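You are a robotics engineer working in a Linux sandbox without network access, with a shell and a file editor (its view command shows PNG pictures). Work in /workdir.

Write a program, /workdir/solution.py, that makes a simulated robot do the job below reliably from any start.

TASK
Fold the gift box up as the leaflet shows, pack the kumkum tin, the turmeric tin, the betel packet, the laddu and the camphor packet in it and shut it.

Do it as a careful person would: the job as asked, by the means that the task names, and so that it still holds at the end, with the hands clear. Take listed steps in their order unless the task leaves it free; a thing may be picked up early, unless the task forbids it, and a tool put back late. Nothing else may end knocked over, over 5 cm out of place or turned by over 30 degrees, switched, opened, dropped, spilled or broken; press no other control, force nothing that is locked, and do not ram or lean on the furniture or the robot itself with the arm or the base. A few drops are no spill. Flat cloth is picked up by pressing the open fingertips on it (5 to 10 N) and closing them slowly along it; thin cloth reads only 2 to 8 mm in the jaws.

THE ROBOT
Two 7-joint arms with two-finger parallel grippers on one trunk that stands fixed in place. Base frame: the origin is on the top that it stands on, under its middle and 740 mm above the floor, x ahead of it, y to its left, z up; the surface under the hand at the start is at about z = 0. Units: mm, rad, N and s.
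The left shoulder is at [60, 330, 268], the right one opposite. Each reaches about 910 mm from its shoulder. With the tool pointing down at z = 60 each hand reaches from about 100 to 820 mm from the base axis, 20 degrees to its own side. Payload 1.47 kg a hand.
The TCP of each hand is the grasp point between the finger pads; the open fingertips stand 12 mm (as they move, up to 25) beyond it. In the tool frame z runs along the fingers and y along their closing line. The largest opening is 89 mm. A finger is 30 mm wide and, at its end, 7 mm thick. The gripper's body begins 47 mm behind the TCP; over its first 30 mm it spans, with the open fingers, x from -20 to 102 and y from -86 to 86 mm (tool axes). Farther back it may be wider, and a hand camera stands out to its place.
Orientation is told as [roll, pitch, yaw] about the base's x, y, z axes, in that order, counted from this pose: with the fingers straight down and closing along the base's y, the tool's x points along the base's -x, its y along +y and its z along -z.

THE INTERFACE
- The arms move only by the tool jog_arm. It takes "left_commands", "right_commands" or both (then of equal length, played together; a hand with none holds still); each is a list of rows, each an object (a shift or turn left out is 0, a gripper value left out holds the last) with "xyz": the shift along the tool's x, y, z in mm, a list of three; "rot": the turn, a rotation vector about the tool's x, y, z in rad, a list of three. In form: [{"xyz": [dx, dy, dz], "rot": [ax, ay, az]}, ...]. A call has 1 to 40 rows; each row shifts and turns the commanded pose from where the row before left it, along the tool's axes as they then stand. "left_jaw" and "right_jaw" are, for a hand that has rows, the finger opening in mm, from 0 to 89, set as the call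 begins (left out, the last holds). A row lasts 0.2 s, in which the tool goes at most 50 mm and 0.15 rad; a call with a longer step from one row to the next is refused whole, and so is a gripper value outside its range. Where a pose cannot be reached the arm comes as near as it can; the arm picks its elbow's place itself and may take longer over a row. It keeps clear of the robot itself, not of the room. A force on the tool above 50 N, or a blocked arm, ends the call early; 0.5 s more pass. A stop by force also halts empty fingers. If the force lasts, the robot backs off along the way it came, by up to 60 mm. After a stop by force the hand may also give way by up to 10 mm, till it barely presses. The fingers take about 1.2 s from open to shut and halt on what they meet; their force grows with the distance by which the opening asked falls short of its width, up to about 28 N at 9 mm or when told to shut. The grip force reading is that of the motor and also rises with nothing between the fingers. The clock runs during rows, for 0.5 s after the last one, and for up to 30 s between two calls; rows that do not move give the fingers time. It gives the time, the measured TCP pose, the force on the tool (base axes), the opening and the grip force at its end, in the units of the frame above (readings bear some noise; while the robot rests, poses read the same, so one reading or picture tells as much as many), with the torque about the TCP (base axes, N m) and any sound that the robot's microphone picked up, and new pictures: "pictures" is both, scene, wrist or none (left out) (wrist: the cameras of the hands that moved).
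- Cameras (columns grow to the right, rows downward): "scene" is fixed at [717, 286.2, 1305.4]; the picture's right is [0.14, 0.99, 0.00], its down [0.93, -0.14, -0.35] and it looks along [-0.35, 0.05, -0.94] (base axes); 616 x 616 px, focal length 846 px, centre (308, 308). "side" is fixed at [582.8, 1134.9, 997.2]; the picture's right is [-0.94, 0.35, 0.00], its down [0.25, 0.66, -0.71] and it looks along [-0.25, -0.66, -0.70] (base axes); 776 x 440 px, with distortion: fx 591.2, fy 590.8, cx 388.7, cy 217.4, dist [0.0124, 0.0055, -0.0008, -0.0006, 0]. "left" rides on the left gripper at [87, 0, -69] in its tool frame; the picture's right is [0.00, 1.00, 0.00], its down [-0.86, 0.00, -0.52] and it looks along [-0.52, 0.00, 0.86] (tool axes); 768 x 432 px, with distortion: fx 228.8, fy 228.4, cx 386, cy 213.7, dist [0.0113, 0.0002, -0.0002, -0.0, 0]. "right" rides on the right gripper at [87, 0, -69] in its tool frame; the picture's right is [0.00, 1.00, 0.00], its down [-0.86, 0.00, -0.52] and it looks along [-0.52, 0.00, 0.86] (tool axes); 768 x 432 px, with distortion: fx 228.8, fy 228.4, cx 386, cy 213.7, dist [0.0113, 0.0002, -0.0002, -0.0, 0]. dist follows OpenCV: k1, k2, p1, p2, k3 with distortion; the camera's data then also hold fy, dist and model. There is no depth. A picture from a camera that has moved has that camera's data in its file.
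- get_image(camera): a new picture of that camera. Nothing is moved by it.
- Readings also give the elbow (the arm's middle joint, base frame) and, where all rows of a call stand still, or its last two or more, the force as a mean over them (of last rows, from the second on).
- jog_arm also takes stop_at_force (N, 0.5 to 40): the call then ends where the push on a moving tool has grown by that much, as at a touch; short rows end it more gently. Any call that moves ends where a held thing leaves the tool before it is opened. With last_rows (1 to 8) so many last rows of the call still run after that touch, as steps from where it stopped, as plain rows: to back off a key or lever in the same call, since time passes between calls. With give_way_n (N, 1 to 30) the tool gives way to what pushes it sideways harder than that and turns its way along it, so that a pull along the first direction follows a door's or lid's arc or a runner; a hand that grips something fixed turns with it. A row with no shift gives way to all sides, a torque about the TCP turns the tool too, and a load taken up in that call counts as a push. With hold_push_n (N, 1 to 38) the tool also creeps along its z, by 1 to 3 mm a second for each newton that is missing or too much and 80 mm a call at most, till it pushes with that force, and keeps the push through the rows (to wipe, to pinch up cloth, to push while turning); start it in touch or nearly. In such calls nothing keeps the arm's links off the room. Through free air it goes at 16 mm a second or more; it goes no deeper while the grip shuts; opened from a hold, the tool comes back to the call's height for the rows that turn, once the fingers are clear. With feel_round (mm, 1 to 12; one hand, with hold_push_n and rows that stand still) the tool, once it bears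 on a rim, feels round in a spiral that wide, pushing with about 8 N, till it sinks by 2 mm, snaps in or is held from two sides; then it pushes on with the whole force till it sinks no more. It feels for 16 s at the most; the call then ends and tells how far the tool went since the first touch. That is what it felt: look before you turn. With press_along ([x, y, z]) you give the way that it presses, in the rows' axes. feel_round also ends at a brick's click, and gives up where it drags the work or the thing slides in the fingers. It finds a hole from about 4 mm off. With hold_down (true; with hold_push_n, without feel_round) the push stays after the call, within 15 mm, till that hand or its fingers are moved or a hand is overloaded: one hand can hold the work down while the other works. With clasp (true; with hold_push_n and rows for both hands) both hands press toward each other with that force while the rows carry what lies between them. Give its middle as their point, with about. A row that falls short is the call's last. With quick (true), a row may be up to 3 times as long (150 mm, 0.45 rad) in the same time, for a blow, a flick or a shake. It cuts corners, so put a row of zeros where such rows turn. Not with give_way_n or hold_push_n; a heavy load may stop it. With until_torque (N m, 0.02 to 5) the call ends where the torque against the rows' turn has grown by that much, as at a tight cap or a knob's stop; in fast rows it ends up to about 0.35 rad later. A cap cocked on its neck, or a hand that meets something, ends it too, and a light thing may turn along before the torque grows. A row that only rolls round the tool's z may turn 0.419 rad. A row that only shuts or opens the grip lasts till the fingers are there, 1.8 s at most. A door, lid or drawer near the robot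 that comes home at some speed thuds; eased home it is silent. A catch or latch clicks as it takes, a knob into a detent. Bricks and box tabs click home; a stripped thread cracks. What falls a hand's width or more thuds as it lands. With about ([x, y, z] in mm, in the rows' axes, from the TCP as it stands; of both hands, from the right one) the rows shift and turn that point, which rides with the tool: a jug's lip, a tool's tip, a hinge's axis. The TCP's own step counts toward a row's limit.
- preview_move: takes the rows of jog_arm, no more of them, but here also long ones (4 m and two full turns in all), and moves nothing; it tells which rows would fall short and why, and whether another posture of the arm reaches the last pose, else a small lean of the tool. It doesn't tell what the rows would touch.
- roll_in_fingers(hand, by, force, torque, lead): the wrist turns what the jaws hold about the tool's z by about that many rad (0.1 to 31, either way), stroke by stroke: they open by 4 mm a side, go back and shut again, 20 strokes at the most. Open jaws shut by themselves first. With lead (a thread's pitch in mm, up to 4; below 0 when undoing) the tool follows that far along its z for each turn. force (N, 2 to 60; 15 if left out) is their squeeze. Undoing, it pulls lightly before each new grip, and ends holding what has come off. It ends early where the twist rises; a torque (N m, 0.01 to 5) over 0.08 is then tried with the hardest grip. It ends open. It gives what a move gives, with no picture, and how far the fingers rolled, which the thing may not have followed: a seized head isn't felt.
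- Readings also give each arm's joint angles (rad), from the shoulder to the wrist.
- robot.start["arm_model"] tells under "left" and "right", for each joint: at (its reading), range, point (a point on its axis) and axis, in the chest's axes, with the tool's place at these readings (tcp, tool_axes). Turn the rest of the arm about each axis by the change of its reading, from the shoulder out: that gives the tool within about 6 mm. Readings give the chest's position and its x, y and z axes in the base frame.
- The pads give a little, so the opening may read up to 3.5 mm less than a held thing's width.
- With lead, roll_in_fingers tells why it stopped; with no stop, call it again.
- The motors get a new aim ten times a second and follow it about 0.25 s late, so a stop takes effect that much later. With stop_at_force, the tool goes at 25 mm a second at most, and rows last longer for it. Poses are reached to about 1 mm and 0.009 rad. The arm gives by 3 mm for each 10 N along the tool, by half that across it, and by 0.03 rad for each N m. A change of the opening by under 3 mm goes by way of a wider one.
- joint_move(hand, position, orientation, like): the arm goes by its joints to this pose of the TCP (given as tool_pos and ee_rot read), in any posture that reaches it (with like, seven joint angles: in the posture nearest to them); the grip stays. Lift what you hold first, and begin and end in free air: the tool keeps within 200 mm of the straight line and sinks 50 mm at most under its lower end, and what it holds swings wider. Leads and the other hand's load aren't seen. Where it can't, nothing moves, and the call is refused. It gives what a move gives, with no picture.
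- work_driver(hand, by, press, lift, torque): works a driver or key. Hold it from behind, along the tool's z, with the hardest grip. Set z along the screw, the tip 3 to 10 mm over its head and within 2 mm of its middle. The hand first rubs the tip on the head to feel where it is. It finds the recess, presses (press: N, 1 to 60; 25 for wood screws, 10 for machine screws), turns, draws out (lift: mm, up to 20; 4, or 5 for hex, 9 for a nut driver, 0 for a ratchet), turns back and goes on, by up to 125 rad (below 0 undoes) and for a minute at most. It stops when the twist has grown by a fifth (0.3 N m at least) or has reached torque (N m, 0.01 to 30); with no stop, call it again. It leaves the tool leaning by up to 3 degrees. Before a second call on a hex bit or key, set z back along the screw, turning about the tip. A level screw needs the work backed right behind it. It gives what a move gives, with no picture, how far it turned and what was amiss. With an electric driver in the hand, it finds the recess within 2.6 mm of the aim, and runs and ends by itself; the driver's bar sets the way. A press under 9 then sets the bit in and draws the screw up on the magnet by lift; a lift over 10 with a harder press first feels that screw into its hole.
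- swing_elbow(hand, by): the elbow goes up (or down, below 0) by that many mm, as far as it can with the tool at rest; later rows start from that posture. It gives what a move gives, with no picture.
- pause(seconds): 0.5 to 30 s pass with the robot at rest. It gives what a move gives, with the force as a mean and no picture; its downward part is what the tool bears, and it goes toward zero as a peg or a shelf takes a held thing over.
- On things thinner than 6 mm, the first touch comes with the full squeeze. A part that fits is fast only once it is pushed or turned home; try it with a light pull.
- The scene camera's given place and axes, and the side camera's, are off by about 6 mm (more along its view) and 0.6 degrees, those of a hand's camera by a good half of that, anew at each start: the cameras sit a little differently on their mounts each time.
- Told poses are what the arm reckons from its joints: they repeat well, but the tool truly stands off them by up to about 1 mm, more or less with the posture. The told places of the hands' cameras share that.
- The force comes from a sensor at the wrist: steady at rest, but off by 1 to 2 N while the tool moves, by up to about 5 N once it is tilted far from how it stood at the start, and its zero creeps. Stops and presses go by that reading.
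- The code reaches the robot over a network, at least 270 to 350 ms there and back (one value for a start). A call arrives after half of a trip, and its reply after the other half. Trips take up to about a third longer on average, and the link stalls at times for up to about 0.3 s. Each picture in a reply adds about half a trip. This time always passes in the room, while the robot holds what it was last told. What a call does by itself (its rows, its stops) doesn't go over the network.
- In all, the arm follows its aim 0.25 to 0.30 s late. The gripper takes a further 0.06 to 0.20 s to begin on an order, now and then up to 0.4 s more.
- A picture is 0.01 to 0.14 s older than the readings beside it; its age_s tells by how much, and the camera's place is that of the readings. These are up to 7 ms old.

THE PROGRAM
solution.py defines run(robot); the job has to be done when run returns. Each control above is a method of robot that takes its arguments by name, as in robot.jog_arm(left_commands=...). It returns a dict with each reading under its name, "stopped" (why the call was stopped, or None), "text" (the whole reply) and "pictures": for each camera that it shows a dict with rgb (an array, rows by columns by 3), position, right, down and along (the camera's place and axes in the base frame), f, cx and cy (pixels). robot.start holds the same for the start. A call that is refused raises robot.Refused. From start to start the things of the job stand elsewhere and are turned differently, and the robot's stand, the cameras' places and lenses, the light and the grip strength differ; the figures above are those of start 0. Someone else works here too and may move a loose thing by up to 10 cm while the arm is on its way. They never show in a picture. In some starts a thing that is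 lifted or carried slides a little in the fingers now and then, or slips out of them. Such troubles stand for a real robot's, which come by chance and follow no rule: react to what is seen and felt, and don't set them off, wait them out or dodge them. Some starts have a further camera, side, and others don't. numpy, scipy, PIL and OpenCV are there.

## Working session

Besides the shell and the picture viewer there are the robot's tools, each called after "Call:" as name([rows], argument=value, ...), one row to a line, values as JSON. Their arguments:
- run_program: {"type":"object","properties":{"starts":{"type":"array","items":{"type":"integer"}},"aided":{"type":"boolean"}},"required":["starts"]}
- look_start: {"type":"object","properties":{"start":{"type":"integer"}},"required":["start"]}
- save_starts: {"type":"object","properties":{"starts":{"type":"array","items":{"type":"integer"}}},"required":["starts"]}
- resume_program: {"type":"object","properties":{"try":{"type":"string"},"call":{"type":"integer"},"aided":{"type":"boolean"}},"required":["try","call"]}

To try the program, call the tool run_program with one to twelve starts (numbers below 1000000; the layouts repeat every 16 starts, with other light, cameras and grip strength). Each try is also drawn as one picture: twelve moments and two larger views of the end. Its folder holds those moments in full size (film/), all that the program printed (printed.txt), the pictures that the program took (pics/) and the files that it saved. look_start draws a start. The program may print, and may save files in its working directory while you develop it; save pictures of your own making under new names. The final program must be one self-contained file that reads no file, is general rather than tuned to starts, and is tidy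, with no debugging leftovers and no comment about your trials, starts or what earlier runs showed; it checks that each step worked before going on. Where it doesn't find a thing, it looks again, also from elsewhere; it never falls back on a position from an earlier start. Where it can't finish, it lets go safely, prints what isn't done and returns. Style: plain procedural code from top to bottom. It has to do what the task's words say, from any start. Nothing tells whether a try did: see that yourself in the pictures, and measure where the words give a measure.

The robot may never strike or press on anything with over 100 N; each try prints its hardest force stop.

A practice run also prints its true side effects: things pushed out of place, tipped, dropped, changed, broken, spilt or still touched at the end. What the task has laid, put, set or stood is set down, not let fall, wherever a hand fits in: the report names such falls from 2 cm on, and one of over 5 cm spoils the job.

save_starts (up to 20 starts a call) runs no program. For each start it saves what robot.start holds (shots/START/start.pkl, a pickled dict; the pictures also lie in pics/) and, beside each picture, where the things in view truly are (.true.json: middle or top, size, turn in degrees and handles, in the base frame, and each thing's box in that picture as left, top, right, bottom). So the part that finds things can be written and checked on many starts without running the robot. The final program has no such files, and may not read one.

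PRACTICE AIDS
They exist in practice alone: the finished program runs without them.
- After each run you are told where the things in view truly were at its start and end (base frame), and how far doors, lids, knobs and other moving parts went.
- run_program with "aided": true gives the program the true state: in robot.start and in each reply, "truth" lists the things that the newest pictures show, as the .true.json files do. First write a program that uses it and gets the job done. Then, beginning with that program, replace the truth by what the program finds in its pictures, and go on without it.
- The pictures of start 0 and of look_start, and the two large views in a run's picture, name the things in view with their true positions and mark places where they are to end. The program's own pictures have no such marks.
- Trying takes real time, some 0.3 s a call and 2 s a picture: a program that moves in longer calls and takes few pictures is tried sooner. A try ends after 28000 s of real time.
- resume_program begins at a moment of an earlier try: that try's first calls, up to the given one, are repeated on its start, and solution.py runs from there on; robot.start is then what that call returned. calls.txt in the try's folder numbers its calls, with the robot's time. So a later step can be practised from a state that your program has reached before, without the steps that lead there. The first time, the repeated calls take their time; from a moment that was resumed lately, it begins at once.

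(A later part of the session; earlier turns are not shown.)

```bash
cd /workdir; cat src/g_fold.py src/h_walls.py
```

```text
# ---------------------------------------------------------------- taking hold of the box and moving it

def on_side(s, y, facing, out, z, opening=CARD, lean=0, flank=0):
    """A pose at side s, so far out from its hinge, the hand leaning over the floor."""
    return aim((s * (SIDE_X + out), y, z), (0, facing), opening, lean, (-s, 0), flank)


def on_front(x, facing, out=-3.5, z=20, opening=10, lean=0, flank=0):
    """A pose at the front wall, so far out from its hinge, the hand leaning over the floor."""
    return aim((x, -WALL_Y - out, z), (facing, 0), opening, lean, (0, 1), flank)


def pinch(hand, poses, what, least=0.5, most=7, pace=5, rest=3):
    """Shuts the jaws while going through poses, and checks that they hold what they should."""
    work(hand, poses, jaw=0, pace=pace, rest=rest)
    if not least < reading(hand, "grip_width") < most:
        jog(hand, [], rest=3)
    if not least < reading(hand, "grip_width") < most:
        raise Stuck(f"the {hand} hand missed {what}")


def let_go(hand, opening=40):
    jog(hand, [], jaw=opening, rest=2)
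    rise(hand)


def pinch_side(hand, s, facing, z=18):
    """Takes a side deep between the fingers, which stands it upright."""
    reach = WALL_H * cos(job.folds["side", s])
    opening, low = max(reach + 30, 42), np.interp(reach, (10, 45), (z, 9))
    work(hand, [raised(on_side(s, 0, facing, reach / 2 + 2, 0), 75)], jaw=opening)
    work(hand, [on_side(s, 0, facing, reach / 2 + 2, low, opening)], pace=30)
    pinch(hand, [on_side(s, 0, facing, 0, low + 1), on_side(s, 0, facing, 0, z)], "a side")
    job.folds["side", s] = max(job.folds["side", s], 50)


def pinch_front(hand, x, facing, out=-3.5, opening=40, z=20):
    """Takes the finished front wall between the fingers, which also draws the box under them."""
    work(hand, [raised(on_front(x, facing, out), 75)], jaw=opening)
    work(hand, [on_front(x, facing, out, z)], pace=30)
    pinch(hand, [on_front(x, facing, z=z)], "the front wall", 6, 13, pace=3)


def press_down(hand, pose, force, above=75):
    """Sets the fingertips down at a pose and leaves them pressing with about that force."""
    work(hand, [raised(pose, above), shift(5 * Z) @ pose])
    if not touch_down(hand, 13):
        raise Stuck(f"the {hand} hand found nothing to press on")
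    for _ in range(6):
        lack = force - reading(hand, "contact_force")[2]
        if lack < 3:
            return
        jog(hand, [shift(-Z * min(6, lack / 2.2)) @ job.aims[hand]], pace=3, rest=1)
    raise Stuck(f"the {hand} hand could not press firmly")


def box_grips():
    """The ways to take hold of the box as it now is; the flat blank can only be drawn along under the fingertips."""
    grips = []
    for hand in HANDS:
        for facing in BOTH:
            grips += [way(hand, [on_side(s, 0, facing, 0, 18)], at="side", s=s, facing=facing, turns=True)
                      for s in BOTH if job.folds["side", s] >= HALF_UP]
            if "front" in job.settled:
                grips.append(way(hand, [on_front(0, facing)], at="front", facing=facing, turns=True))
    return grips or [way(hand, [aim((x, y, CARD), facing)], dislike=np.hypot(x, y) / 20, at="floor", turns=False)
                     for hand in HANDS for x, y in ((0, 0), (60, 35), (-60, 35), (0, 130)) for facing in ((1, 0), (-1, 0), (0, 1), (0, -1))]


def move_box(grip, route, lift):
    """Takes the box by a grip and slides it along the route, or carries it at a height."""
    hand, z, manner = grip.hand, 29 if job.packed else 18, dict(pace=25, holding=True)
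    if grip.at == "side":
        pinch_side(hand, grip.s, grip.facing, z)
    elif grip.at == "front":
        pinch_front(hand, 0, grip.facing, z=z)
    else:
        jog(hand, [], jaw=0, rest=1)
        press_down(hand, grip.keys[hand][0], 15)
        manner = dict(pace=6)
    hold = aim_in_box(hand)
    path = [job.aims[hand], *(shift(lift * Z) @ placed(spot) @ hold for spot in (job.spot, *route[1:])), placed(route[-1]) @ hold]
    try:
        jog(hand, path, **manner)
    except Stuck:
        if lift:
            jog(hand, path[nearest(path, job.aims[hand])::-1], pace=25)
        raise
    job.spot = route[-1]
    let_go(hand, 0 if grip.at == "floor" else 36)
    look(hand)


def approach(choice, onward=()):
    """Brings a way's hand above the box for a close look, and tells whether the box is where it was."""
    keys, job.way = placed(job.spot) @ choice.keys[choice.hand], choice
    make_room(choice.hand, np.array([*keys, *onward]))
    travel(choice.hand, keys[0])
    if choice.hand in job.untried_cameras:
        try_camera(choice.hand)
    return box_in_place(choice.hand)


def prepare(ways, later=()):
    """Moves the box till one of the ways has room, and gives that way with its hand above the box."""
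    for _ in range(10):
        choice, room = best_way(ways)
        grip = None
        if room < ENOUGH:
            grips, lift = box_grips(), 0
            grip, route, reached = plan_move(ways, later, grips, lift)
            if reached < 0 and not job.packed and grips[0].turns:
                carry = plan_move(ways, later, grips, CARRY_HEIGHT)
                if carry[2] > reached + 10:
                    (grip, route, reached), lift = carry, CARRY_HEIGHT
        if grip:
            if approach(grip, shift(lift * Z) @ placed(route) @ grip.keys[grip.hand][0]):
                move_box(grip, route, lift)
        elif room < TOO_TIGHT:
            break
        elif approach(choice):
            return choice
    raise Stuck("there is no room to work on the box")


# ---------------------------------------------------------------- the sides and their ears

HALF_UP, STANDING = 42, 73  # angles of a side
SIDE_DOUBT = {("side", s): range(0, 97, 6) for s in BOTH}


def astride(s, y, facing, opening, lean=0):
    """An open hand with one fingertip at a side's hinge and the other on the table at its edge, then turned up with the side."""
    return turn(-s * Y, lean, (s * SIDE_X, 0, CARD / 2)) @ on_side(s, y, facing, 26, CARD / 2, opening, -np.degrees(3.4 / opening))


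def lift_ways(sides):
    return [way(hand, [astride(s, y, facing, 64), on_side(s, y, facing, 45, 0), astride(s, y, facing, 52, 42),
                       on_side(s, y, facing, 22, 38, 12, 40), on_side(s, y, facing, 0, 110)],
                rests=[(s * 150, y)], lifts=(*sorted((s * 100, s * 153)), -118, 118), dislike=abs(y) / 5, s=s, y=y, facing=facing)
            for hand in HANDS for s in sides for facing in BOTH for y in (0, 25, -25)]


def prise_side(choice):
    """One finger bears down on the hinge and the other grips the side's edge; leaning over, the hand takes the side along."""
    hand, place = choice.hand, (choice.s, choice.y, choice.facing)
    jog(hand, [], jaw=64, rest=1)
    press_down(hand, astride(*place, 64), 19, above=25)
    sink = shift(Z * (aim_in_box(hand) - astride(*place, 64))[2, 3])
    work(hand, [sink @ astride(*place, 54)], jaw=45, rest=2)
    work(hand, [sink @ astride(*place, 52, lean) for lean in range(2, 43, 2)], rest=8)
    work(hand, [astride(*place, 70, 42), shift(15 * Z) @ astride(*place, 70, 30), shift(40 * Z) @ astride(*place, 70)], jaw=70, pace=8)
    job.folds["side", choice.s] = 15
    look(hand)


def gather_side(choice):
    """Shuts the fingers over a side that is off the table, so that it rises between them; tells whether it did."""
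    def over_side(out, z, opening):
        return on_side(choice.s, choice.y, choice.facing, out, z, opening)

    hand, opening = choice.hand, WALL_H + 12
    jog(hand, [], jaw=opening, rest=1)
    press_down(hand, over_side(25, CARD, opening), 11, above=40)
    level = aim_in_box(hand)[2, 3] - over_side(25, 0, opening)[2, 3]
    work(hand, [over_side(28, level + 2, 52)], jaw=0, rest=2)
    work(hand, [over_side(38, 15, 12)], pace=5)
    return 1 < reading(hand, "grip_width") < 30


def lift_side(choice):
    """Works a side off the table and bends it half up."""
    hand, s = choice.hand, choice.s
    before = job.folds["side", s]
    for _ in range(2):
        for _ in range(2):
            if job.folds["side", s] < 9:
                prise_side(choice)
        if gather_side(choice):
            break
        let_go(hand, 89)
        look(hand)
        job.folds["side", s] = min(job.folds["side", s], 8)
    else:
        raise Stuck("a side would not come off the table")
    gap = reading(hand, "grip_width")
    tips, slope = carried(in_box(hand), [Z * fingertip(gap)])[0], 0.3
    for _ in range(20):
        slope = np.arcsin(np.clip((tips[2] + gap * np.tan(slope) - CARD) / WALL_H, 0, 0.8))
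    hinge, hold = (tips[0] + s * (gap / 2 - WALL_H * np.cos(slope)) * (gap > 7), 0, CARD / 2), aim_in_box(hand)
    work(hand, [turn(-s * Y, angle, hinge) @ hold for angle in range(8, 41, 8)], rest=5)
    jog(hand, [], jaw=70, rest=2)
    clear = on_side(s, choice.y, choice.facing, 25, 60, 70)
    work(hand, [clear, raised(clear, travel_height())])
    job.folds["side", s] = 48
    look(hand, doubt=SIDE_DOUBT)
    if job.folds["side", s] < min(before + 15, HALF_UP):
        raise Stuck("a side sank back")


def crease_path(s, facing, z, leans):
    """A hand that holds a side at height z as it leans the side inward."""
    return [turn(-s * Y, lean, (s * SIDE_X, 0, CARD / 2)) @ on_side(s, 0, facing, 0, z) for lean in leans]


def flatten_path(s, facing, angles):
    """A leaning, slightly open hand as its outer fingertip presses a side down to these angles."""
    return [on_side(s, 0, facing, 39 * cos(angle) + 1.5 * sin(angle), 1.5 + 39 * sin(angle) - 1.5 * cos(angle), 11, 44, -5.5)
            for angle in angles]


def crease_ways(sides):
    return [way(hand, [on_side(s, 0, facing, 20, 10), *crease_path(s, facing, 38, (0, 22, 44)), *flatten_path(s, facing, [162])], s=s, facing=facing)
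            for hand in HANDS for s in sides for facing in BOTH]


def crease_side(choice):
    """Bends a side far past upright, so that it springs back to square."""
    hand, s, facing, leans = choice.hand, choice.s, choice.facing, np.linspace(0, 44, 7)
    pinch_side(hand, s, facing)
    work(hand, crease_path(s, facing, 18, leans[:-1]), rest=3, holding=True)
    work(hand, crease_path(s, facing, 18, leans[-3::-1]))
    work(hand, [on_side(s, 0, facing, 4, 18)], jaw=40, rest=2)
    work(hand, [on_side(s, 0, facing, 4, 38, 40)])
    pinch(hand, crease_path(s, facing, 38, [0]), "a side", pace=2)
    work(hand, crease_path(s, facing, 38, leans), holding=True)
    work(hand, flatten_path(s, facing, [134]), jaw=11, rest=2)
    work(hand, flatten_path(s, facing, np.linspace(134, 162, 6)), rest=15)
    work(hand, [*flatten_path(s, facing, (148, 134)), *crease_path(s, facing, 38, leans[::-1])])
    let_go(hand, 30)
    job.folds.update({("side", s): 82, ("ear", s, 1): -7, ("ear", s, -1): -7})
    look(hand, doubt=SIDE_DOUBT)
    if job.folds["side", s] < STANDING:
        raise Stuck("a side does not stand up")
    settle({("side", s): 83})


def ear_path(s, t, facing, angles):
    hinge = (s * SIDE_X, t * 61, 0)
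    return [turn(Z, s * t * angle, hinge) @ on_side(s, t * 97, facing, 0, 27) for angle in angles]


def ear_ways(ears):
    return [way(hand, ear_path(s, t, facing, (0, 30, 60, 90, 125, 155)), s=s, t=t, facing=facing)
            for hand in HANDS for _, s, t in ears for facing in BOTH]


def fold_ear(choice):
    """Rolls an ear in and well past square, bearing down a little so that the box does not spin with it."""
    hand, s, t = choice.hand, choice.s, choice.t
    hinge, start = (s * SIDE_X, t * 61, 0), ear_path(s, t, choice.facing, [0])[0]
    beside = shift(X * s * 12) @ start
    work(hand, [raised(beside, 75)], jaw=70)
    work(hand, [beside], pace=30)
    pinch(hand, [start], "an ear", pace=3)
    work(hand, [turn(t * X, 2, hinge) @ pose for pose in ear_path(s, t, choice.facing, np.linspace(0, 155, 20))], rest=15, holding=True)
    work(hand, ear_path(s, t, choice.facing, np.linspace(148, 90, 8)))
    let_go(hand, 30)
    box = placed(job.spot) @ turn(Z, s * t * 7, hinge)
    job.spot, job.folds["ear", s, t] = np.array([*box[:2, 3], heading(box[:3, 0])]), 83
    look(hand, doubt={("ear", s, t): (0, 30, 83)})
    if job.folds["ear", s, t] < 60:
        raise Stuck("an ear did not stay in")
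    settle({("ear", s, t): 85})


# ---------------------------------------------------------------- the front wall

FRONT_REACH = 109  # from the front hinge to the free edge of the inner wall
FRONT_DOUBT = {"front": range(0, 91, 6), "top": range(0, 91, 15), "inner": range(0, 91, 15)}


def tip_forward_path(s, facing):
    """With its camera to the front, the hand starts out leaning back."""
    grip = turn(X, 22 * min(facing, 0), (0, -38, 14)) @ on_side(s, -38, facing, 0, 14)
    return [turn(X, angle, (0, -WALL_Y, 0)) @ grip for angle in np.linspace(0, 50, 8)]


def tip_forward_ways():
    return [way(hand, tip_forward_path(s, facing)[::7], rests=[(-60, -140), (60, -140)], lifts=(-140, 140, -171, END_Y), s=s, facing=facing)
            for hand in HANDS for s in BOTH for facing in BOTH]


def tip_forward(choice):
    """Tips the box over its front hinge, so that the front panels are left standing off the table."""
    hand, path = choice.hand, tip_forward_path(choice.s, choice.facing)
    work(hand, [raised(path[0], 75)], jaw=44)
    work(hand, path[:1], pace=30)
    pinch(hand, [], "a side")
    work(hand, path[1:], rest=10, holding=True)
    work(hand, path[-2::-1])
    let_go(hand)
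    job.folds["front"] = 24
    look(hand, doubt={"front": range(0, 41, 4)})
    if job.folds["front"] < 16:
        raise Stuck("the front wall lies flat again")


def over_wall(x, z):
    return aim((x, -WALL_Y + 5, z), (0, 1))


def front_ways():
    ways = []
    for s in BOTH:
        x = 60 * s
        roller = [on_front(x, s, 125, 22, 0), on_front(x, s, 7, 100, 0), on_front(x, s, -24, 20, 0, 12), on_front(x, s, -16, 56, 44, -42)]
        prop = aim((-35 * s, 35, CARD), (0, 1), 44)
        ways += [way(hand, [*roller, on_front(x, s, z=8), on_front(x, s, z=75)], [prop] * 4 + [over_wall(-66 * s, 57)] * 2,
                     lifts=(-100, 100, -171, 0), s=s, prop=prop) for hand in HANDS]
    return ways


def roll_front(hand, s):
    """With one closed hand, raises the front wall and rolls its top and the inner wall over into the box."""
    def corner(out, z, lean=0, flank=7):
        return on_front(60 * s, s, out, z, 0, lean, flank)

    def at_edge(angle):
        below = 24 - 12 * (angle - 24) / 66
        return corner(FRONT_REACH * cos(angle) + 1.5 * sin(angle), 1.5 + FRONT_REACH * sin(angle) - below)

    def over_top(angle):
        return corner(-7 * (angle - 90) / 90 + 39 * cos(angle) + 1.5 * sin(angle), 52.5 + 42.5 * sin(angle) - 1.5 * cos(angle))

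    start = np.clip(job.folds["front"], 19, 60)
    outside = shift(-20 * Y) @ at_edge(start)
    work(hand, [raised(outside, 110)], jaw=0)
    work(hand, [outside], pace=20)
    work(hand, [at_edge(start)], pace=2, stop_at_force=2)
    work(hand, [at_edge(angle) for angle in np.linspace(start + 5, 90, 13)] + [over_top(angle) for angle in range(100, 171, 10)])
    work(hand, [corner(-6 - 36 * cos(angle), 55 - 36 * sin(angle), 0.27 * max(angle - 30, 0), -7) for angle in range(0, 76, 15)], pace=6)
    work(hand, [corner(-35, 30), corner(-40, 125)], pace=20)
    job.folds.update(front=49, top=50, inner=30)


def squeeze_front(hand, s):
    """Gathers the sprung front wall and inner wall between the fingers and presses them together."""
    def outer_pad(out, z, opening, lean=0):
        return on_front(60 * s, s, out, z, opening, lean, -opening / 2)

    work(hand, [raised(outer_pad(44, 0, 80), 125)], jaw=80)
    work(hand, [outer_pad(44, 29, 80)])
    work(hand, [outer_pad(51 * cos(angle) + 1.5, 29 + 51 * (sin(angle) - sin(51)), 80) for angle in np.linspace(51, 90, 7)], pace=8)
    work(hand, [outer_pad(0, 41, 80, lean) for lean in range(-7, -43, -7)], rest=1)
    for opening in (62, 44):
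        work(hand, [outer_pad(0, 42, opening, -42)], jaw=opening, rest=1)
    if reading(hand, "grip_width") > 50:
        raise Stuck("the inner wall is not bent far enough")
    upright = ((0, 42, -34), (1, 42, -27), (1.5, 42, -20), (3, 38, -17), (4, 34, -14), (7, 31, -9), (11, 29, -4), (17, 25, 0))
    work(hand, [outer_pad(out, z, 44, lean) for out, z, lean in upright], pace=4, rest=1)
    work(hand, [outer_pad(5, 22, 26)], jaw=26, pace=3, rest=1)
    work(hand, [outer_pad(3, 9, 26)], pace=4, rest=1)
    work(hand, [outer_pad(1.5, 8, 12)], jaw=0, pace=4, rest=30)
    if reading(hand, "grip_width") > 11:
        jog(hand, [], rest=30)
    if not 6 < reading(hand, "grip_width") < 12:
        raise Stuck("the inner wall does not lie against the front wall")


def click_front(hand, s):
    """One hand presses the wall top down while the other eases its pinch, so that the tabs slide into their slots."""
    prop = OTHER[hand]
    work(prop, [raised(aim_in_box(prop), 80)])
    work(prop, [over_wall(-66 * s, 80)], jaw=0, rest=2)
    press_down(prop, over_wall(-66 * s, 57), 35)
    for pinches in (3, 2, 1, 0):
        for opening in (4, 7.2):
            jog(hand, [], jaw=opening, rest=3)
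        work(hand, [on_front(60 * s, s, -5, 8, 26)], jaw=26, rest=2)
        if job.clicks >= 2 or pinches == 0:
            break
        work(hand, [on_front(60 * s, s, -4.5, 8, 12)], jaw=0, rest=20)
    work(hand, [on_front(60 * s, s, z=75), on_front(100 * s, s, z=110)])
    rise(prop)
    if job.clicks < 2:
        raise Stuck("the tabs did not click")


def fold_front(choice):
    """One hand pins the floor down while the other folds the double front wall."""
    hand, prop, s = choice.hand, OTHER[choice.hand], choice.s
    travel(hand, placed(job.spot) @ choice.keys[hand][0])
    travel(prop, placed(job.spot) @ choice.prop, jaw=44)
    press_down(prop, choice.prop, 28)
    look(hand)
    if job.folds["top"] + job.folds["inner"] < 60:
        roll_front(hand, s)
        look(hand)
    squeeze_front(hand, s)
    job.folds.update(front=90, top=72, inner=107)
    click_front(hand, s)
    settle({"front": 90, "top": 78, "inner": 101, ("side", 1): 90, ("side", -1): 90, ("ear", 1, -1): 90, ("ear", -1, -1): 90})
    look(hand)


# ---------------------------------------------------------------- the back wall, the lid's wings and its flap

LID_REACH, FLAP_REACH = FLAP_Y - WALL_Y, END_Y - WALL_Y  # from the back hinge to the flap's hinge and to its edge
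LID_DOUBT = {"back": range(10, 71, 5)}
FLAP_DOUBT = LID_DOUBT | {"flap": (0, 30, 58, 80)}


def tip_back_path(s):
    return [turn(-X, angle, (0, WALL_Y, 0)) @ on_front(50 * s, s) for angle in np.linspace(0, 55, 8)]


def tip_back_ways():
    return [way(hand, tip_back_path(s)[::7], rests=[(-60, 200), (60, 200)], lifts=(-140, 140, -WALL_Y, END_Y), s=s)
            for hand in HANDS for s in BOTH]


def tip_back(choice):
    """Tips the tray over its back hinge, so that the lid is left standing off the table."""
    hand, path = choice.hand, tip_back_path(choice.s)
    pinch_front(hand, 50 * choice.s, choice.s)
    work(hand, path[1:], rest=5, holding=True)
    work(hand, path[-2::-1])
    let_go(hand)
    job.folds["back"] = 15
    look(hand, doubt={"back": range(0, 31, 3)})
    if job.folds["back"] < 9:
        raise Stuck("the back wall lies flat again")


def on_flap(s, depth=55):
    """The grip on the upright lid, so deep below the flap's edge."""
    return aim((58 * s, WALL_Y, FLAP_REACH + 1.5 - depth), (s, 0), CARD)


def at_flap_edge(s, angle, gap=-1, below=None):
    """An open hand with its rear finger behind the flap's edge, when the lid stands at this angle."""
    below = below or np.interp(angle, (20, 60), (30, 20))
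    return aim((58 * s, WALL_Y + FLAP_REACH * cos(angle) + gap - 25, 1.5 + FLAP_REACH * sin(angle) - below), (s, 0), 50)


def raising_keys(s):
    """The hand on the tray, at side s, and the other hand as it raises the lid."""
    return [(on_front(50 * s, s), at_flap_edge(-s, angle, 12)) for angle in (np.clip(job.folds["back"], 12, 45), 50, 102)]


def raise_lid(hand, s, depth):
    """One hand holds the tray; the other catches the flap's edge, swings the back wall and lid upright and takes hold of them."""
    holder, start = OTHER[hand], np.clip(job.folds["back"], 12, 45)
    pinch_front(hand, 50 * s, s)
    travel(holder, placed(job.spot) @ at_flap_edge(-s, start, 12), jaw=50)
    work(holder, [at_flap_edge(-s, start, 12)], pace=30)
    work(holder, [at_flap_edge(-s, angle) for angle in np.linspace(start, 98, 16)], rest=3)
    job.folds.update(back=90)
    work(holder, [at_flap_edge(-s, 90, 0, 22), at_flap_edge(-s, 90, 0, depth - 3)])
    pinch(holder, [on_flap(-s, depth)], "the lid")


def on_wing(s, sideways, out, ahead, z=122):
    """A closed hand beside wing s of the upright lid, its camera to the side or to the front."""
    point = (s * (WING_X + out), WALL_Y - ahead, z)
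    return aim(point, (s, 0), 0, 34.4, (0, -1)) if sideways else aim(point, (0, -1), 0, 19, (0.28 * s, -0.17))


def wing_path(s, sideways, angles):
    across, along = (15, 6) if sideways else (7, 15)
    radii = np.interp(angles, (0, 60, 90, 125), (31, 33, 26, 33))
    return [on_wing(s, sideways, radius * cos(angle) + 1.5 * sin(angle) + across,
                    radius * sin(angle) - 1.5 * cos(angle) + along * np.interp(angle, (70, 110), (-1, 1)))
            for angle, radius in zip(angles, radii)]


def behind_wing(s, sideways):
    return shift((2 * s, 26 if sideways else 16, 0)) @ wing_path(s, sideways, [0])[0]


def wing_ways(wings):
    """On its way between the tray and the wing, the hand keeps more or less wide of the arm that holds the lid."""
    ways = []
    for s, sideways, wide in lattice(wings, (0, 1), (30, 100)).astype(int):
        detour = [on_front((50 + out) * s, s, 3, z) for out, z in ((0, 75), (wide, 130), (wide, 265))]
        descent = [shift(z * Z) @ behind_wing(s, sideways) for z in (140, 70, 0)]
        pairs = raising_keys(s) + [(pose, on_flap(-s)) for pose in (*detour[1:], *descent, *wing_path(s, sideways, [170]))]
        ways += [way(hand, *zip(*pairs), lifts=(-140, 140, 0, END_Y), s=s, sideways=sideways, detour=detour) for hand in HANDS]
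    return ways


def fold_wing(choice):
    """While the other hand holds the lid upright, this one sweeps a wing round to the front and well past square."""
    hand, holder, s, sideways = choice.hand, OTHER[choice.hand], choice.s, choice.sideways
    raise_lid(hand, s, 55)
    jog(hand, [], jaw=36, rest=2)
    work(hand, choice.detour)
    travel(hand, placed(job.spot) @ behind_wing(s, sideways), jaw=0)
    work(hand, [behind_wing(s, sideways)])
    work(hand, wing_path(s, sideways, [*np.linspace(0, 90, 7), *np.linspace(100, 170, 6)]), rest=16)
    work(hand, [*wing_path(s, sideways, [120]), on_wing(s, sideways, 35, 45), on_wing(s, sideways, 40, 70, 250)])
    travel(hand, placed(job.spot) @ choice.detour[2], jaw=50)
    work(hand, choice.detour[1:2])
    pinch_front(hand, 50 * s, s, 8, 50)
    jog(holder, [], jaw=50, rest=3)
    work(holder, [*(at_flap_edge(-s, angle) for angle in np.linspace(80, 44, 6)), at_flap_edge(-s, 42, 14)])
    job.folds.update({"back": 38, ("wing", s): 97})
    rise(holder)
    let_go(hand, 36)
    look(hand, holder, doubt=LID_DOUBT | {("wing", s): (0, 45, 97)})
    if job.folds["wing", s] < 70:
        raise Stuck("a wing of the lid did not stay in")
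    settle({("wing", s): 93})


def flap_path(s, moves):
    """The flap, held near its hinge, as the lid is laid back to each angle and the hand leans forward."""
    hinge = np.array([0, WALL_Y, LID_REACH + 1.5])
    return [shift(LID_REACH * np.array([0, cos(angle), sin(angle) - 1])) @ turn(X, lean, hinge) @ on_flap(s, 33) for angle, lean in moves]


def flap_ways():
    return [way(hand, *zip(*raising_keys(s), (on_front(50 * s, s), *flap_path(-s, [(22, 48)]))), lifts=(-140, 140, 0, END_Y), s=s)
            for hand in HANDS for s in BOTH]


def fold_flap(choice):
    """Holds the flap upright and lays the lid back under it, so that it is bent well past square."""
    hand, holder, s = choice.hand, OTHER[choice.hand], choice.s
    raise_lid(hand, s, 33)
    work(holder, flap_path(-s, [*np.linspace((90, 0), (25, 15), 8), *np.linspace((25, 15), (22, 48), 5)]), rest=7, holding=True)
    work(holder, flap_path(-s, np.linspace((22, 48), (45, 15), 6)))
    jog(holder, [], jaw=30, rest=2)
    jog(holder, [job.aims[holder] @ shift(-60 * Z)])
    job.folds.update(back=37, lid=4, flap=58)
    rise(holder)
    let_go(hand, 36)
    look(hand, holder, doubt=FLAP_DOUBT)
    if job.folds["flap"] < 35:
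        raise Stuck("the lid's flap did not stay in")
```

```bash
cd /workdir; cat src/a_base.py src/f_look.py src/z_run.py src/d_move.py
```

```text
"""Folds the mailer gift box, packs the five gifts into it and shuts it.

Lengths are in mm and angles in degrees. Poses are 4 x 4 matrices. The box frame has its origin
under the middle of the box floor, with y toward the lid and z up.
"""
from contextlib import suppress
from types import SimpleNamespace

import cv2
import numpy as np
from scipy.sparse import coo_matrix
from scipy.sparse.csgraph import dijkstra
from scipy.spatial.transform import Rotation

HANDS = ("left", "right")
OTHER = {"left": "right", "right": "left"}
X, Y, Z = np.eye(3)

job = SimpleNamespace()  # the robot, its readings and all that has been seen so far


class Stuck(Exception):
    """A step could not be done."""


# ---------------------------------------------------------------- geometry

def sin(angle):
    return np.sin(np.radians(angle))


def cos(angle):
    return np.cos(np.radians(angle))


def wrap(angle):
    return (angle + 180) % 360 - 180


def unit(vector):
    return vector / (np.linalg.norm(vector, axis=-1, keepdims=True) + 1e-9)


def dot(a, b):
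    return (a * b).sum(-1)


def heading(vector):
    return np.degrees(np.arctan2(vector[..., 1], vector[..., 0]))


def shift(vector):
    pose = np.eye(4)
    pose[:3, 3] = vector
    return pose


def turn(axis, angle, point=(0, 0, 0)):
    """The motion that turns by angle about the line through point along axis."""
    pose = np.eye(4)
    pose[:3, :3] = Rotation.from_rotvec(np.radians(angle) * unit(np.array(axis, float))).as_matrix()
    pose[:3, 3] = point - pose[:3, :3] @ point
    return pose


def placed(spots):
    """The poses of things that stand on the table at (x, y, yaw)."""
    spots = np.asarray(spots, float)
    poses = np.tile(np.eye(4), spots.shape[:-1] + (1, 1))
    poses[..., 0, 0] = poses[..., 1, 1] = cos(spots[..., 2])
    poses[..., 1, 0] = sin(spots[..., 2])
    poses[..., 0, 1] = -poses[..., 1, 0]
    poses[..., :2, 3] = spots[..., :2]
    return poses


def carried(poses, points):
    """Points (n x 3) of a thing's own frame, taken to each of its poses."""
    return np.asarray(points, float) @ np.swapaxes(poses[..., :3, :3], -1, -2) + poses[..., None, :3, 3]


def lattice(*ranges):
    return np.stack(np.meshgrid(*ranges, indexing="ij"), -1).reshape(-1, len(ranges)).astype(float)


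def rectangle(x0, x1, y0, y1):
    return [(x0, y0), (x1, y0), (x1, y1), (x0, y1)]


def mirrored(half):
    """The outline that a right half makes with its mirror image."""
    return list(half) + [(-x, y) for x, y in half[::-1]]


def rim(outline, spacing, z=0):
    """Points along an outline, and the direction of the outline at each."""
    corners = np.array([(x, y, z) for x, y in outline], float)
    points, directions = [], []
    for a, b in zip(corners, np.roll(corners, -1, 0)):
        count = int(np.linalg.norm(b - a) / spacing + 0.5)
        points += [a + (b - a) * (k + 0.5) / count for k in range(count)]
        directions += [unit(b - a)] * count
    return np.array(points), np.array(directions)


# ---------------------------------------------------------------- the things

SIDE_X, WALL_Y, WALL_H, CARD = 101.6, 64.0, 51.4, 3.0
LID_Y, FLAP_Y, END_Y, WING_X = 115.0, 233.0, 275.0, 97.0

# Each panel of the blank: its parent, a point of its hinge, the way it points from there, its outline.
PANELS = {
    "floor": (None, None, None, rectangle(-SIDE_X, SIDE_X, -WALL_Y, WALL_Y)),
    "front": ("floor", (0, -WALL_Y), (0, -1), rectangle(-100, 100, -115, -WALL_Y)),
    "top": ("front", (0, -115), (0, -1), rectangle(-99, 99, -122, -115)),
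    "inner": ("top", (0, -122), (0, -1), rectangle(-97, 97, -171, -122)),
    "back": ("floor", (0, WALL_Y), (0, 1), rectangle(-100, 100, WALL_Y, LID_Y)),
    "lid": ("back", (0, LID_Y), (0, 1), rectangle(-WING_X, WING_X, LID_Y, FLAP_Y)),
    "flap": ("lid", (0, FLAP_Y), (0, 1), mirrored([(91, FLAP_Y), (81, END_Y)])),
}
for s in (1, -1):
    PANELS["side", s] = ("floor", (s * SIDE_X, 0), (s, 0), rectangle(s * SIDE_X, s * 153, -61, 61))
    PANELS["wing", s] = ("lid", (s * WING_X, 0), (s, 0), [(s * x, y) for x, y in (
        (WING_X, 118), (115, 128), (130, 146), (140, 170), (140, 209), (WING_X, 226))])
    for t in (1, -1):
        PANELS["ear", s, t] = (("side", s), (0, t * 61), (0, t), [(s * x, t * y) for x, y in (
            (104, 61), (151, 61), (151, 100), (143, 118), (104, 118))])
HINGES = list(PANELS)[1:]
RIMS = {name: rim(panel[3], 10, CARD / 2) for name, panel in PANELS.items()}

BOARD = rectangle(-80, 80, -120, 120)
BOARD_TOP = 9.0
LEAFLET_WIDTH, LEAFLET_DEPTH, LEAFLET_HEIGHT, LEAFLET_TILT = 420.0, 193.0, 265.0, 30.0

# The gifts in the order of packing: size, grip force (N), and the x and the front edge of the place in the box.
GIFTS = {
    "kumkum tin": ((37, 37, 20), 14, (-54, 9)),
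    "turmeric tin": ((37, 37, 20), 14, (54, 9)),
    "betel packet": ((48, 34, 20), 12, (-36, -41)),
    "laddu": ((37, 37, 30), 4, (0, 9)),
    "camphor packet": ((46, 32, 20), 12, (36, -41)),
}


def panel_poses(folds):
    """Where each panel is in the box frame when the hinges stand at these angles."""
    poses = {"floor": np.eye(4)}
    for name in HINGES:
        parent, (x, y), (dx, dy), _ = PANELS[name]
        poses[name] = poses[parent] @ turn((dy, -dx, 0), folds[name], (x, y, CARD / 2))
    return poses


def panel_corners(folds):
    return [carried(pose, [(x, y, CARD / 2) for x, y in PANELS[name][3]])
            for name, pose in panel_poses(folds).items()]


# ---------------------------------------------------------------- keeping track of things

CERTAIN, SURE, UNSURE = 0.85, 0.72, 0.55  # how far the edges seen agree with the box as fitted


def locate(pictures, doubt):
    """The best fit of the box: where it was, else near there, else anywhere. Hinges in doubt may stand at any listed angle."""
    doubt = {name: angles for name, angles in doubt.items() if name not in job.settled}
    weights = [evidence(picture) for picture in pictures]

    def cover(spot, folds):
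        return sum((outlines(picture, spot, folds) * weight).sum() for picture, weight in zip(pictures, weights))

    def fitted(spot, folds):
        folds = dict(folds)
        for name, angles in doubt.items():
            folds[name] = max(angles, key=lambda angle: cover(spot, {**folds, name: angle}) - 4 * abs(angle - job.folds[name]))
        return fit_box(pictures, spot, folds)

    def best():
        return max(fits, key=lambda fit: fit.hits * fit.share, default=None)

    guesses = [job.folds] + [{**job.folds, **{name: angles[int(part * len(angles))] for name, angles in doubt.items()}}
                             for part in (0.75, 0.24, 0.5) if doubt]
    fits = [] if job.spot is None else [fitted(job.spot, job.folds)]
    for folds in guesses:
        if fits and best().share < CERTAIN:
            fits.append(fitted(search_box(pictures, folds, job.spot), folds))
    if fits and doubt:
        fits.append(fitted(best().spot, best().folds))
    for folds in guesses:
        if not (fits and best().share >= SURE) and (spot := search_box(pictures, folds)) is not None:
            corners = np.concatenate(panel_corners(folds))
            ends = Y * (corners[:, 1].min() + corners[:, 1].max())
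            fits += [fitted(spot, folds), fitted(np.append(carried(placed(spot), [ends])[0, :2], spot[2] + 180), folds)]
    return best()


def note_box(fit):
    if fit.share < UNSURE:
        raise Stuck("the box cannot be made out")
    job.spot, job.folds = fit.spot, {**fit.folds, **job.settled}


def look(*hands, doubt={}):
    """Looks at the box from above and from these hands, and notes its spot and its folds."""
    note_box(locate([take(name) for name in ("scene", *hands)], doubt))


def overlook(hand, point):
    """Takes a hand to a high place from which it sees a point, and tells whether there is one."""
    offset = point - BASE[hand]
    views = np.array([unpolar(hand, (np.clip(np.linalg.norm(offset) - short, 250, 600), heading(offset), 260 + HAND_LENGTH, 0, 0, roll))
                      for short in (0, 80, 160, 240) for roll in (0, 60, -60, 120, -120)])
    view = views[np.minimum(leeway(hand, views), ROOMY).argmax()]
    if leeway(hand, view) < ENOUGH:
        return False
    make_room(hand, [view])
    travel(hand, view)
    return True


def take_stock(doubt):
    """Looks at the box with all cameras, and from other places too as long as it is not clear."""
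    fits = []
    for hand in (None, *HANDS):
        if hand is None or overlook(hand, placed(job.spot)[:3, 3]):
            fits.append(locate([take(name) for name in CAMERAS], doubt))
            if fits[-1].share >= SURE:
                break
    note_box(max(fits, key=lambda fit: fit.share))


def box_in_place(hand):
    """Looks at the box from a hand, and tells whether it is still where it was."""
    before = job.spot
    look(hand)
    return np.linalg.norm(job.spot[:2] - before[:2]) < 15 and abs(wrap(job.spot[2] - before[2])) < 5


def settle(folds):
    """Notes hinges as finished; from now on they are taken to stand at these angles."""
    job.settled.update(folds)
    job.folds.update(folds)


def try_camera(hand):
    """Learns how a hand's camera sits on its mount, by looking at the box with the hand rolled both ways."""
    home, pictures = job.aims[hand], [take(hand)]
    values = polar(hand, home)
    for side in BOTH:
        for roll in (90, 70, 50, 30):
            pose = turn(Z, side * roll, home[:3, 3]) @ home
            if abs(values[5] + side * roll) < 165 and leeway(hand, sweep(hand, home, pose)).min() > ENOUGH:
                swing(hand, pose)
                pictures.append(take(hand))
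                break
    swing(hand, home)
    fit = locate([*pictures, take("scene")], {})
    note_box(fit)
    if fit.share >= SURE:
        job.mounts, job.mount_weight = fit.mounts, fit.mount_weight
        job.untried_cameras.remove(hand)


def survey():
    """Finds the leaflet, the board and the blank, looking about with both hands till all three are clear."""
    pictures = [prepared(name, job.robot.start["pictures"][name]) for name in CAMERAS]
    for roll in (0, 110, -110, None):
        (leaflet, leaflet_score), (board, board_score), fit = find_leaflet(pictures), find_board(pictures), locate(pictures, {})
        if roll is None or (leaflet_score > 1.2 and board_score > 1.2 and fit and fit.share > SURE):
            break
        for hand in sorted(HANDS, key=lambda hand: SIGN[hand] * job.aims[hand][1, 3]):
            with suppress(Stuck):
                rise(hand, height=PARKING_HEIGHT)
                swing(hand, unpolar(hand, (345, -35 * SIGN[hand], PARKING_HEIGHT + HAND_LENGTH, 0, 0, roll * SIGN[hand])))
            pictures.append(take(hand))
        pictures.append(take("scene"))
    if leaflet is None or board is None or fit is None:
        raise Stuck("the leaflet, the board or the box cannot be found")
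    job.spot = fit.spot
    map_room(pictures, leaflet, board, job.spot)


# ---------------------------------------------------------------- the job

MOST_SETBACKS = 12


def next_step():
    """By what has been seen: the step that is due, its ways, the ways of the steps to come, and the hinges it turns."""
    folds = job.folds
    flat = [s for s in BOTH if folds["side", s] < HALF_UP]
    low = [s for s in BOTH if s not in flat and ("side", s) not in job.settled]
    ears = [name for name in HINGES if name[0] == "ear" and name not in job.settled]
    wings = [s for s in BOTH if ("wing", s) not in job.settled]
    if low:
        return crease_side, crease_ways(low), [lift_ways([s]) for s in flat] + [front_ways()], SIDE_DOUBT
    if flat:
        return lift_side, lift_ways(flat), [crease_ways([s]) for s in flat] + [front_ways()] * (len(flat) == 1), SIDE_DOUBT
    if ears:
        return fold_ear, ear_ways(ears), [ear_ways([ear]) for ear in ears] + [front_ways()], dict.fromkeys(ears, (0, 30, 83))
    if folds["front"] < 16:
        return tip_forward, tip_forward_ways(), [front_ways()], {"front": range(0, 41, 4)}
    if "front" not in job.settled:
        return fold_front, front_ways(), [], FRONT_DOUBT
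    if folds["back"] < 9:
        return tip_back, tip_back_ways(), [wing_ways([s]) for s in wings], {"back": range(0, 31, 3)}
    if wings:
        return fold_wing, wing_ways(wings), [wing_ways([s]) for s in wings] + [flap_ways()], LID_DOUBT | {("wing", s): (0, 45, 97) for s in wings}
    if folds["flap"] < 35:
        return fold_flap, flap_ways(), [shut_ways()], FLAP_DOUBT
    if waiting := [gift for gift in GIFTS if gift not in job.packed]:
        if waiting[0] not in job.gifts:
            seek(waiting[0])
        ways = [pack_ways(gift) for gift in waiting if gift in job.gifts]
        return pack_gift, ways[0], ways[1:] + [shut_ways()], {}
    if not lid_is_down():
        return shut_lid, shut_ways(), [], SHUT_DOUBT
    return press_lid, press_ways(), [], SHUT_DOUBT


def free_hands():
    """Opens what the hands hold and lifts them: straight up, or else away from each other, or else into an easy posture."""
    for hand in sorted(HANDS, key=lambda hand: -measured(hand)[2, 3]):
        pose, width = measured(hand), reading(hand, "grip_width")
        radius, bearing, *_, roll = polar(hand, pose)
        away = shift(100 * unit((pose - measured(OTHER[hand]))[:3, 3] * (1, 1, 0))) @ pose
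        easy = unpolar(hand, (np.clip(radius, 280, 550), bearing, HAND_LENGTH, 0, 0, np.clip(roll, -150, 150)))
        job.aims[hand] = pose
        for end in (pose, away, easy):
            with suppress(Stuck):
                jog(hand, [], jaw=width + 25 if width > 0.5 else 0, rest=2)
                jog(hand, [raised(end, travel_height())])
                break


def do_steps():
    """Does one step after another. After a failure it frees the hands, looks how things stand and goes on from there."""
    doubt, upset = {}, False
    while "lid" not in job.settled:
        try:
            if upset:
                take_stock(doubt)
            job.way, upset = None, False
            action, ways, later, doubt = next_step()
            action(prepare(ways, later))
        except Stuck as trouble:
            free_hands()
            job.setbacks.append(job.way and job.way.name)
            if len(job.setbacks) > MOST_SETBACKS:
                raise
            print(f"Trying again, as {trouble}.")
            job.gifts, upset = {gift: job.gifts[gift] for gift in job.packed}, True


def run(robot):
    job.robot, job.readings = robot, dict(robot.start)
    job.aims = {hand: measured(hand) for hand in HANDS}
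    job.mounts, job.mount_weight, job.untried_cameras = np.zeros(len(MOUNT_SPREAD)), np.diag(MOUNT_SPREAD ** -2.0), set(HANDS)
    job.spot, job.folds, job.settled = None, dict.fromkeys(HINGES, 0.0), {}
    job.gifts, job.packed, job.way, job.setbacks, job.clicks = {}, [], None, [], 0
    try:
        survey()
        do_steps()
    except Stuck as trouble:
        undone = ["fold the box"] * int(job.folds["flap"] < 35) + [f"pack the {gift}" for gift in GIFTS if gift not in job.packed]
        print(f"Gave up, as {trouble}. Not done: {', '.join(undone + ['shut the lid'])}.")

# ---------------------------------------------------------------- moving the hands

UPRIGHT = np.diag([-1.0, 1.0, -1.0])
STILL = {"xyz": [0, 0, 0]}
PARKING_HEIGHT = 330


def note(reply):
    job.readings.update(reply)
    job.clicks += sum(line.count("click") for line in reply["text"].splitlines() if "heard" in line)


def reading(hand, what):
    return np.array(job.readings[f"{hand}_{what}"], float)


def measured(hand):
    pose = shift(reading(hand, "tool_pos"))
    pose[:3, :3] = Rotation.from_euler("xyz", reading(hand, "ee_rot")).as_matrix() @ UPRIGHT
    return pose


def difference(start, end):
    """The shift and the rotation vector (rad) from one pose to another, in the first one's axes."""
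    step = np.linalg.inv(start) @ end
    return step[:3, 3], Rotation.from_matrix(step[:3, :3]).as_rotvec()


def subdivided(start, poses, pace):
    """The poses with so many between them that no row is longer than pace."""
    path = [start]
    for end in poses:
        start = path[-1]
        offset, rotation = difference(start, end)
        count = int(max(np.linalg.norm(offset) / pace, np.linalg.norm(rotation) / 0.148)) + 1
        path += [start @ shift(offset * k / count) @ turn(rotation, np.degrees(np.linalg.norm(rotation)) * k / count)
                 for k in range(1, count + 1)]
    return path[1:]


def nearest(path, pose):
    return np.argmin([np.abs((other - pose)[:3] * (100, 100, 100, 1)).sum() for other in path])


def jog(hand, poses, jaw=None, pace=45, rest=0, holding=False, **options):
    """Moves a hand through poses and lets it rest for some rows. With holding, a slip is a failure."""
    path = subdivided(job.aims[hand], poses, pace)
    path += (path[-1:] or [job.aims[hand]]) * rest
    if jaw is not None:
        options[f"{hand}_jaw"] = float(np.clip(jaw, 0, 89))
    reply = None
    while path:
        part, path = path[:40], path[40:]
        steps = [difference(a, b) for a, b in zip([job.aims[hand]] + part, part)]
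        options[f"{hand}_commands"] = [{"xyz": offset.tolist(), "rot": rotation.tolist()} for offset, rotation in steps]
        reply = job.robot.jog_arm(**options)
        note(reply)
        here, stop, force = measured(hand), reply["stopped"], np.linalg.norm(reading(hand, "contact_force"))
        lag, twist = map(np.linalg.norm, difference(here, part[-1]))
        short = "out of reach" in reply["text"] and (lag > 7 + 0.8 * force or twist > 0.2)
        drifted = force < 2 and (lag > 2.5 or twist > 0.03)
        job.aims[hand] = here if stop or short or drifted else part[-1]
        if not stop and not short:
            continue
        if stop and "as much as was asked" in stop:
            break
        if holding or not stop or "held thing left" not in stop:
            raise Stuck(f"the {hand} hand stopped short: {stop or 'out of reach'}")
        path = subdivided(here, part[nearest(part, here) + 1:] + path, pace)
    return reply


def work(hand, poses, **options):
    """Jogs through poses that are given in the box frame."""
    return jog(hand, [placed(job.spot) @ pose for pose in poses], **options)


def in_box(hand):
    """The hand's measured pose in the box frame."""
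    return np.linalg.inv(placed(job.spot)) @ measured(hand)


def aim_in_box(hand):
    return np.linalg.inv(placed(job.spot)) @ job.aims[hand]


def touch_down(hand, depth, force=3):
    """Lowers the hand slowly till it touches something, and tells whether it did."""
    return bool(jog(hand, [shift(-depth * Z) @ job.aims[hand]], pace=1.2, stop_at_force=force)["stopped"])


def raised(pose, height):
    """The pose lifted, if need be, till the whole hand is above this height."""
    lowest = (carried(pose, HAND_BALLS)[:, 2] - RADII[:len(HAND_BALLS)]).min()
    return shift(Z * max(height - lowest, 0)) @ pose


def rise(hand, jaw=None, height=None):
    """Takes the hand straight up, by default well above the box."""
    pose = raised(job.aims[hand], height or travel_height())
    if jaw is not None or pose[2, 3] > job.aims[hand][2, 3] + 1:
        jog(hand, [pose], jaw=jaw)


def travel_height():
    return 60 + max(50, *(panel[:, 2].max() for panel in panel_corners(job.folds)))


def polar(hand, pose):
    """A pose as the arm takes it: the wrist's radius, bearing and height, the hand's tilt, and its roll."""
    along = pose[:3, 2]
    tilt = unit(np.cross(-Z, along)) * np.degrees(np.arccos(min(-along[2], 1)))
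    wrist = pose[:3, 3] - HAND_LENGTH * along - BASE[hand]
    roll = heading(turn(tilt, -np.linalg.norm(tilt))[:3, :3] @ pose[:3, 0]) - heading(wrist)
    return np.array([np.hypot(*wrist[:2]), heading(wrist), wrist[2], *tilt[:2], wrap(roll)])


def unpolar(hand, values):
    radius, bearing, height, *tilt, roll = values
    pose = turn((*tilt, 0), np.hypot(*tilt)) @ turn(Z, bearing + roll) @ turn(X, 180)
    return shift(BASE[hand] + (radius * cos(bearing), radius * sin(bearing), height)) @ pose @ shift(HAND_LENGTH * Z)


def sweep(hand, start, end, count=12):
    """The poses that the hand goes through when the arm swings from one pose to another."""
    return np.array([unpolar(hand, values) for values in np.linspace(polar(hand, start), polar(hand, end), count + 1)[1:]])


def swing(hand, pose):
    """Takes the hand to a pose by the arm's joints, elbow up; where that is refused, by rows."""
    start = job.aims[hand]
    for end in sweep(hand, start, pose, int(abs(polar(hand, pose)[1] - polar(hand, start)[1]) / 75) + 1):
        try:
            reply = job.robot.joint_move(
                hand=hand, position=end[:3, 3].tolist(), like=np.radians(posture(hand, end)[0]).tolist(),
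                orientation=Rotation.from_matrix(end[:3, :3] @ UPRIGHT).as_euler("xyz").tolist())
        except job.robot.Refused:
            jog(hand, sweep(hand, job.aims[hand], end))
            continue
        note(reply)
        job.aims[hand] = measured(hand) if reply["stopped"] else end
        if reply["stopped"]:
            raise Stuck(f"the {hand} arm stopped on its way: {reply['stopped']}")


def passage(hand, end, lowest, heed_other=True):
    """The poses to swing by on the way to a pose, going higher or nearer where needed, and all poses passed."""
    start = raised(job.aims[hand], lowest)
    other = posture(OTHER[hand], job.aims[OTHER[hand]])[2]
    best = (-np.inf,)
    for height, radius in ((0, 0), (0, 330), (220, 0), (220, 330), (330, 0), (330, 330), (400, 300)):
        stops = [start, raised(start, height), raised(end, height), end]
        if radius:
            middle = (polar(hand, stops[1]) + polar(hand, stops[2])) / 2
            stops.insert(2, unpolar(hand, (radius, *middle[1:])))
        stops = [b for a, b in zip(stops, stops[1:]) if not np.allclose(a, b, atol=0.01)]
        path = np.concatenate([[start], *(sweep(hand, a, b) for a, b in zip([start] + stops, stops))])
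        joints, span, balls = posture(hand, path)
        room = np.vstack([margins(hand, joints, span, balls), gap_between(balls, other) * heed_other]).T
        run = np.linalg.norm(np.diff(balls, axis=0, prepend=balls[:1]), axis=-1).max(1, keepdims=True).cumsum(0)
        wanted = np.minimum(np.minimum(room[0] + run / 6, room[-1] + (run[-1] - run) / 6), (8, 12, 55, 15, 20 * heed_other))
        lack = np.minimum((room - wanted).min(0) + 3, 0).sum()
        best = max(best, (lack, stops, path), key=lambda option: option[0])
        if lack == 0:
            break
    return best[1:]


def travel(hand, pose, jaw=None):
    """Takes the hand up and over to the place above a pose."""
    rise(hand, jaw)
    for stop in passage(hand, raised(pose, travel_height()), travel_height())[0]:
        swing(hand, stop)


def parking_place(hand, poses):
    """Where a hand is out of the way of the other one at these poses: where it is, unless it is low or near them."""
    roll = np.clip(polar(hand, job.aims[hand])[5], -45, 45)
    places = np.array([job.aims[hand]] + [unpolar(hand, (radius, bearing * SIGN[hand], PARKING_HEIGHT + HAND_LENGTH, 0, 0, roll))
                                          for radius in (250, 330) for bearing in range(-30, 121, 15)])
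    gaps = gap_between(posture(hand, places)[2][:, None], posture(OTHER[hand], poses)[2]).min(1)
    if gaps[0] > 70 and places[0, 2, 3] > PARKING_HEIGHT - 40:
        return places[0]
    effort = np.linalg.norm(places[:, :3, 3] - places[0, :3, 3], axis=1)
    merit = 3 * np.minimum(gaps, 160) + 10 * np.minimum(leeway(hand, places), 35) - 0.3 * effort
    return places[1 + merit[1:].argmax()]


def make_room(hand, poses):
    """Parks the other hand clear of where this one is about to go; if this one bars its way, it steps aside first."""
    idle = OTHER[hand]
    for first in (True, False):
        way_in = passage(hand, raised(poses[0], travel_height()), travel_height(), heed_other=False)[1]
        place = parking_place(idle, np.concatenate([way_in[::2], poses]))
        way_out = passage(idle, place, travel_height())[1]
        gaps = gap_between(posture(idle, way_out)[2], posture(hand, job.aims[hand])[2])
        if not first or gaps.min() > min(gaps[0] - 3, 25):
            break
        travel(hand, parking_place(hand, way_out))
    travel(idle, place)
```

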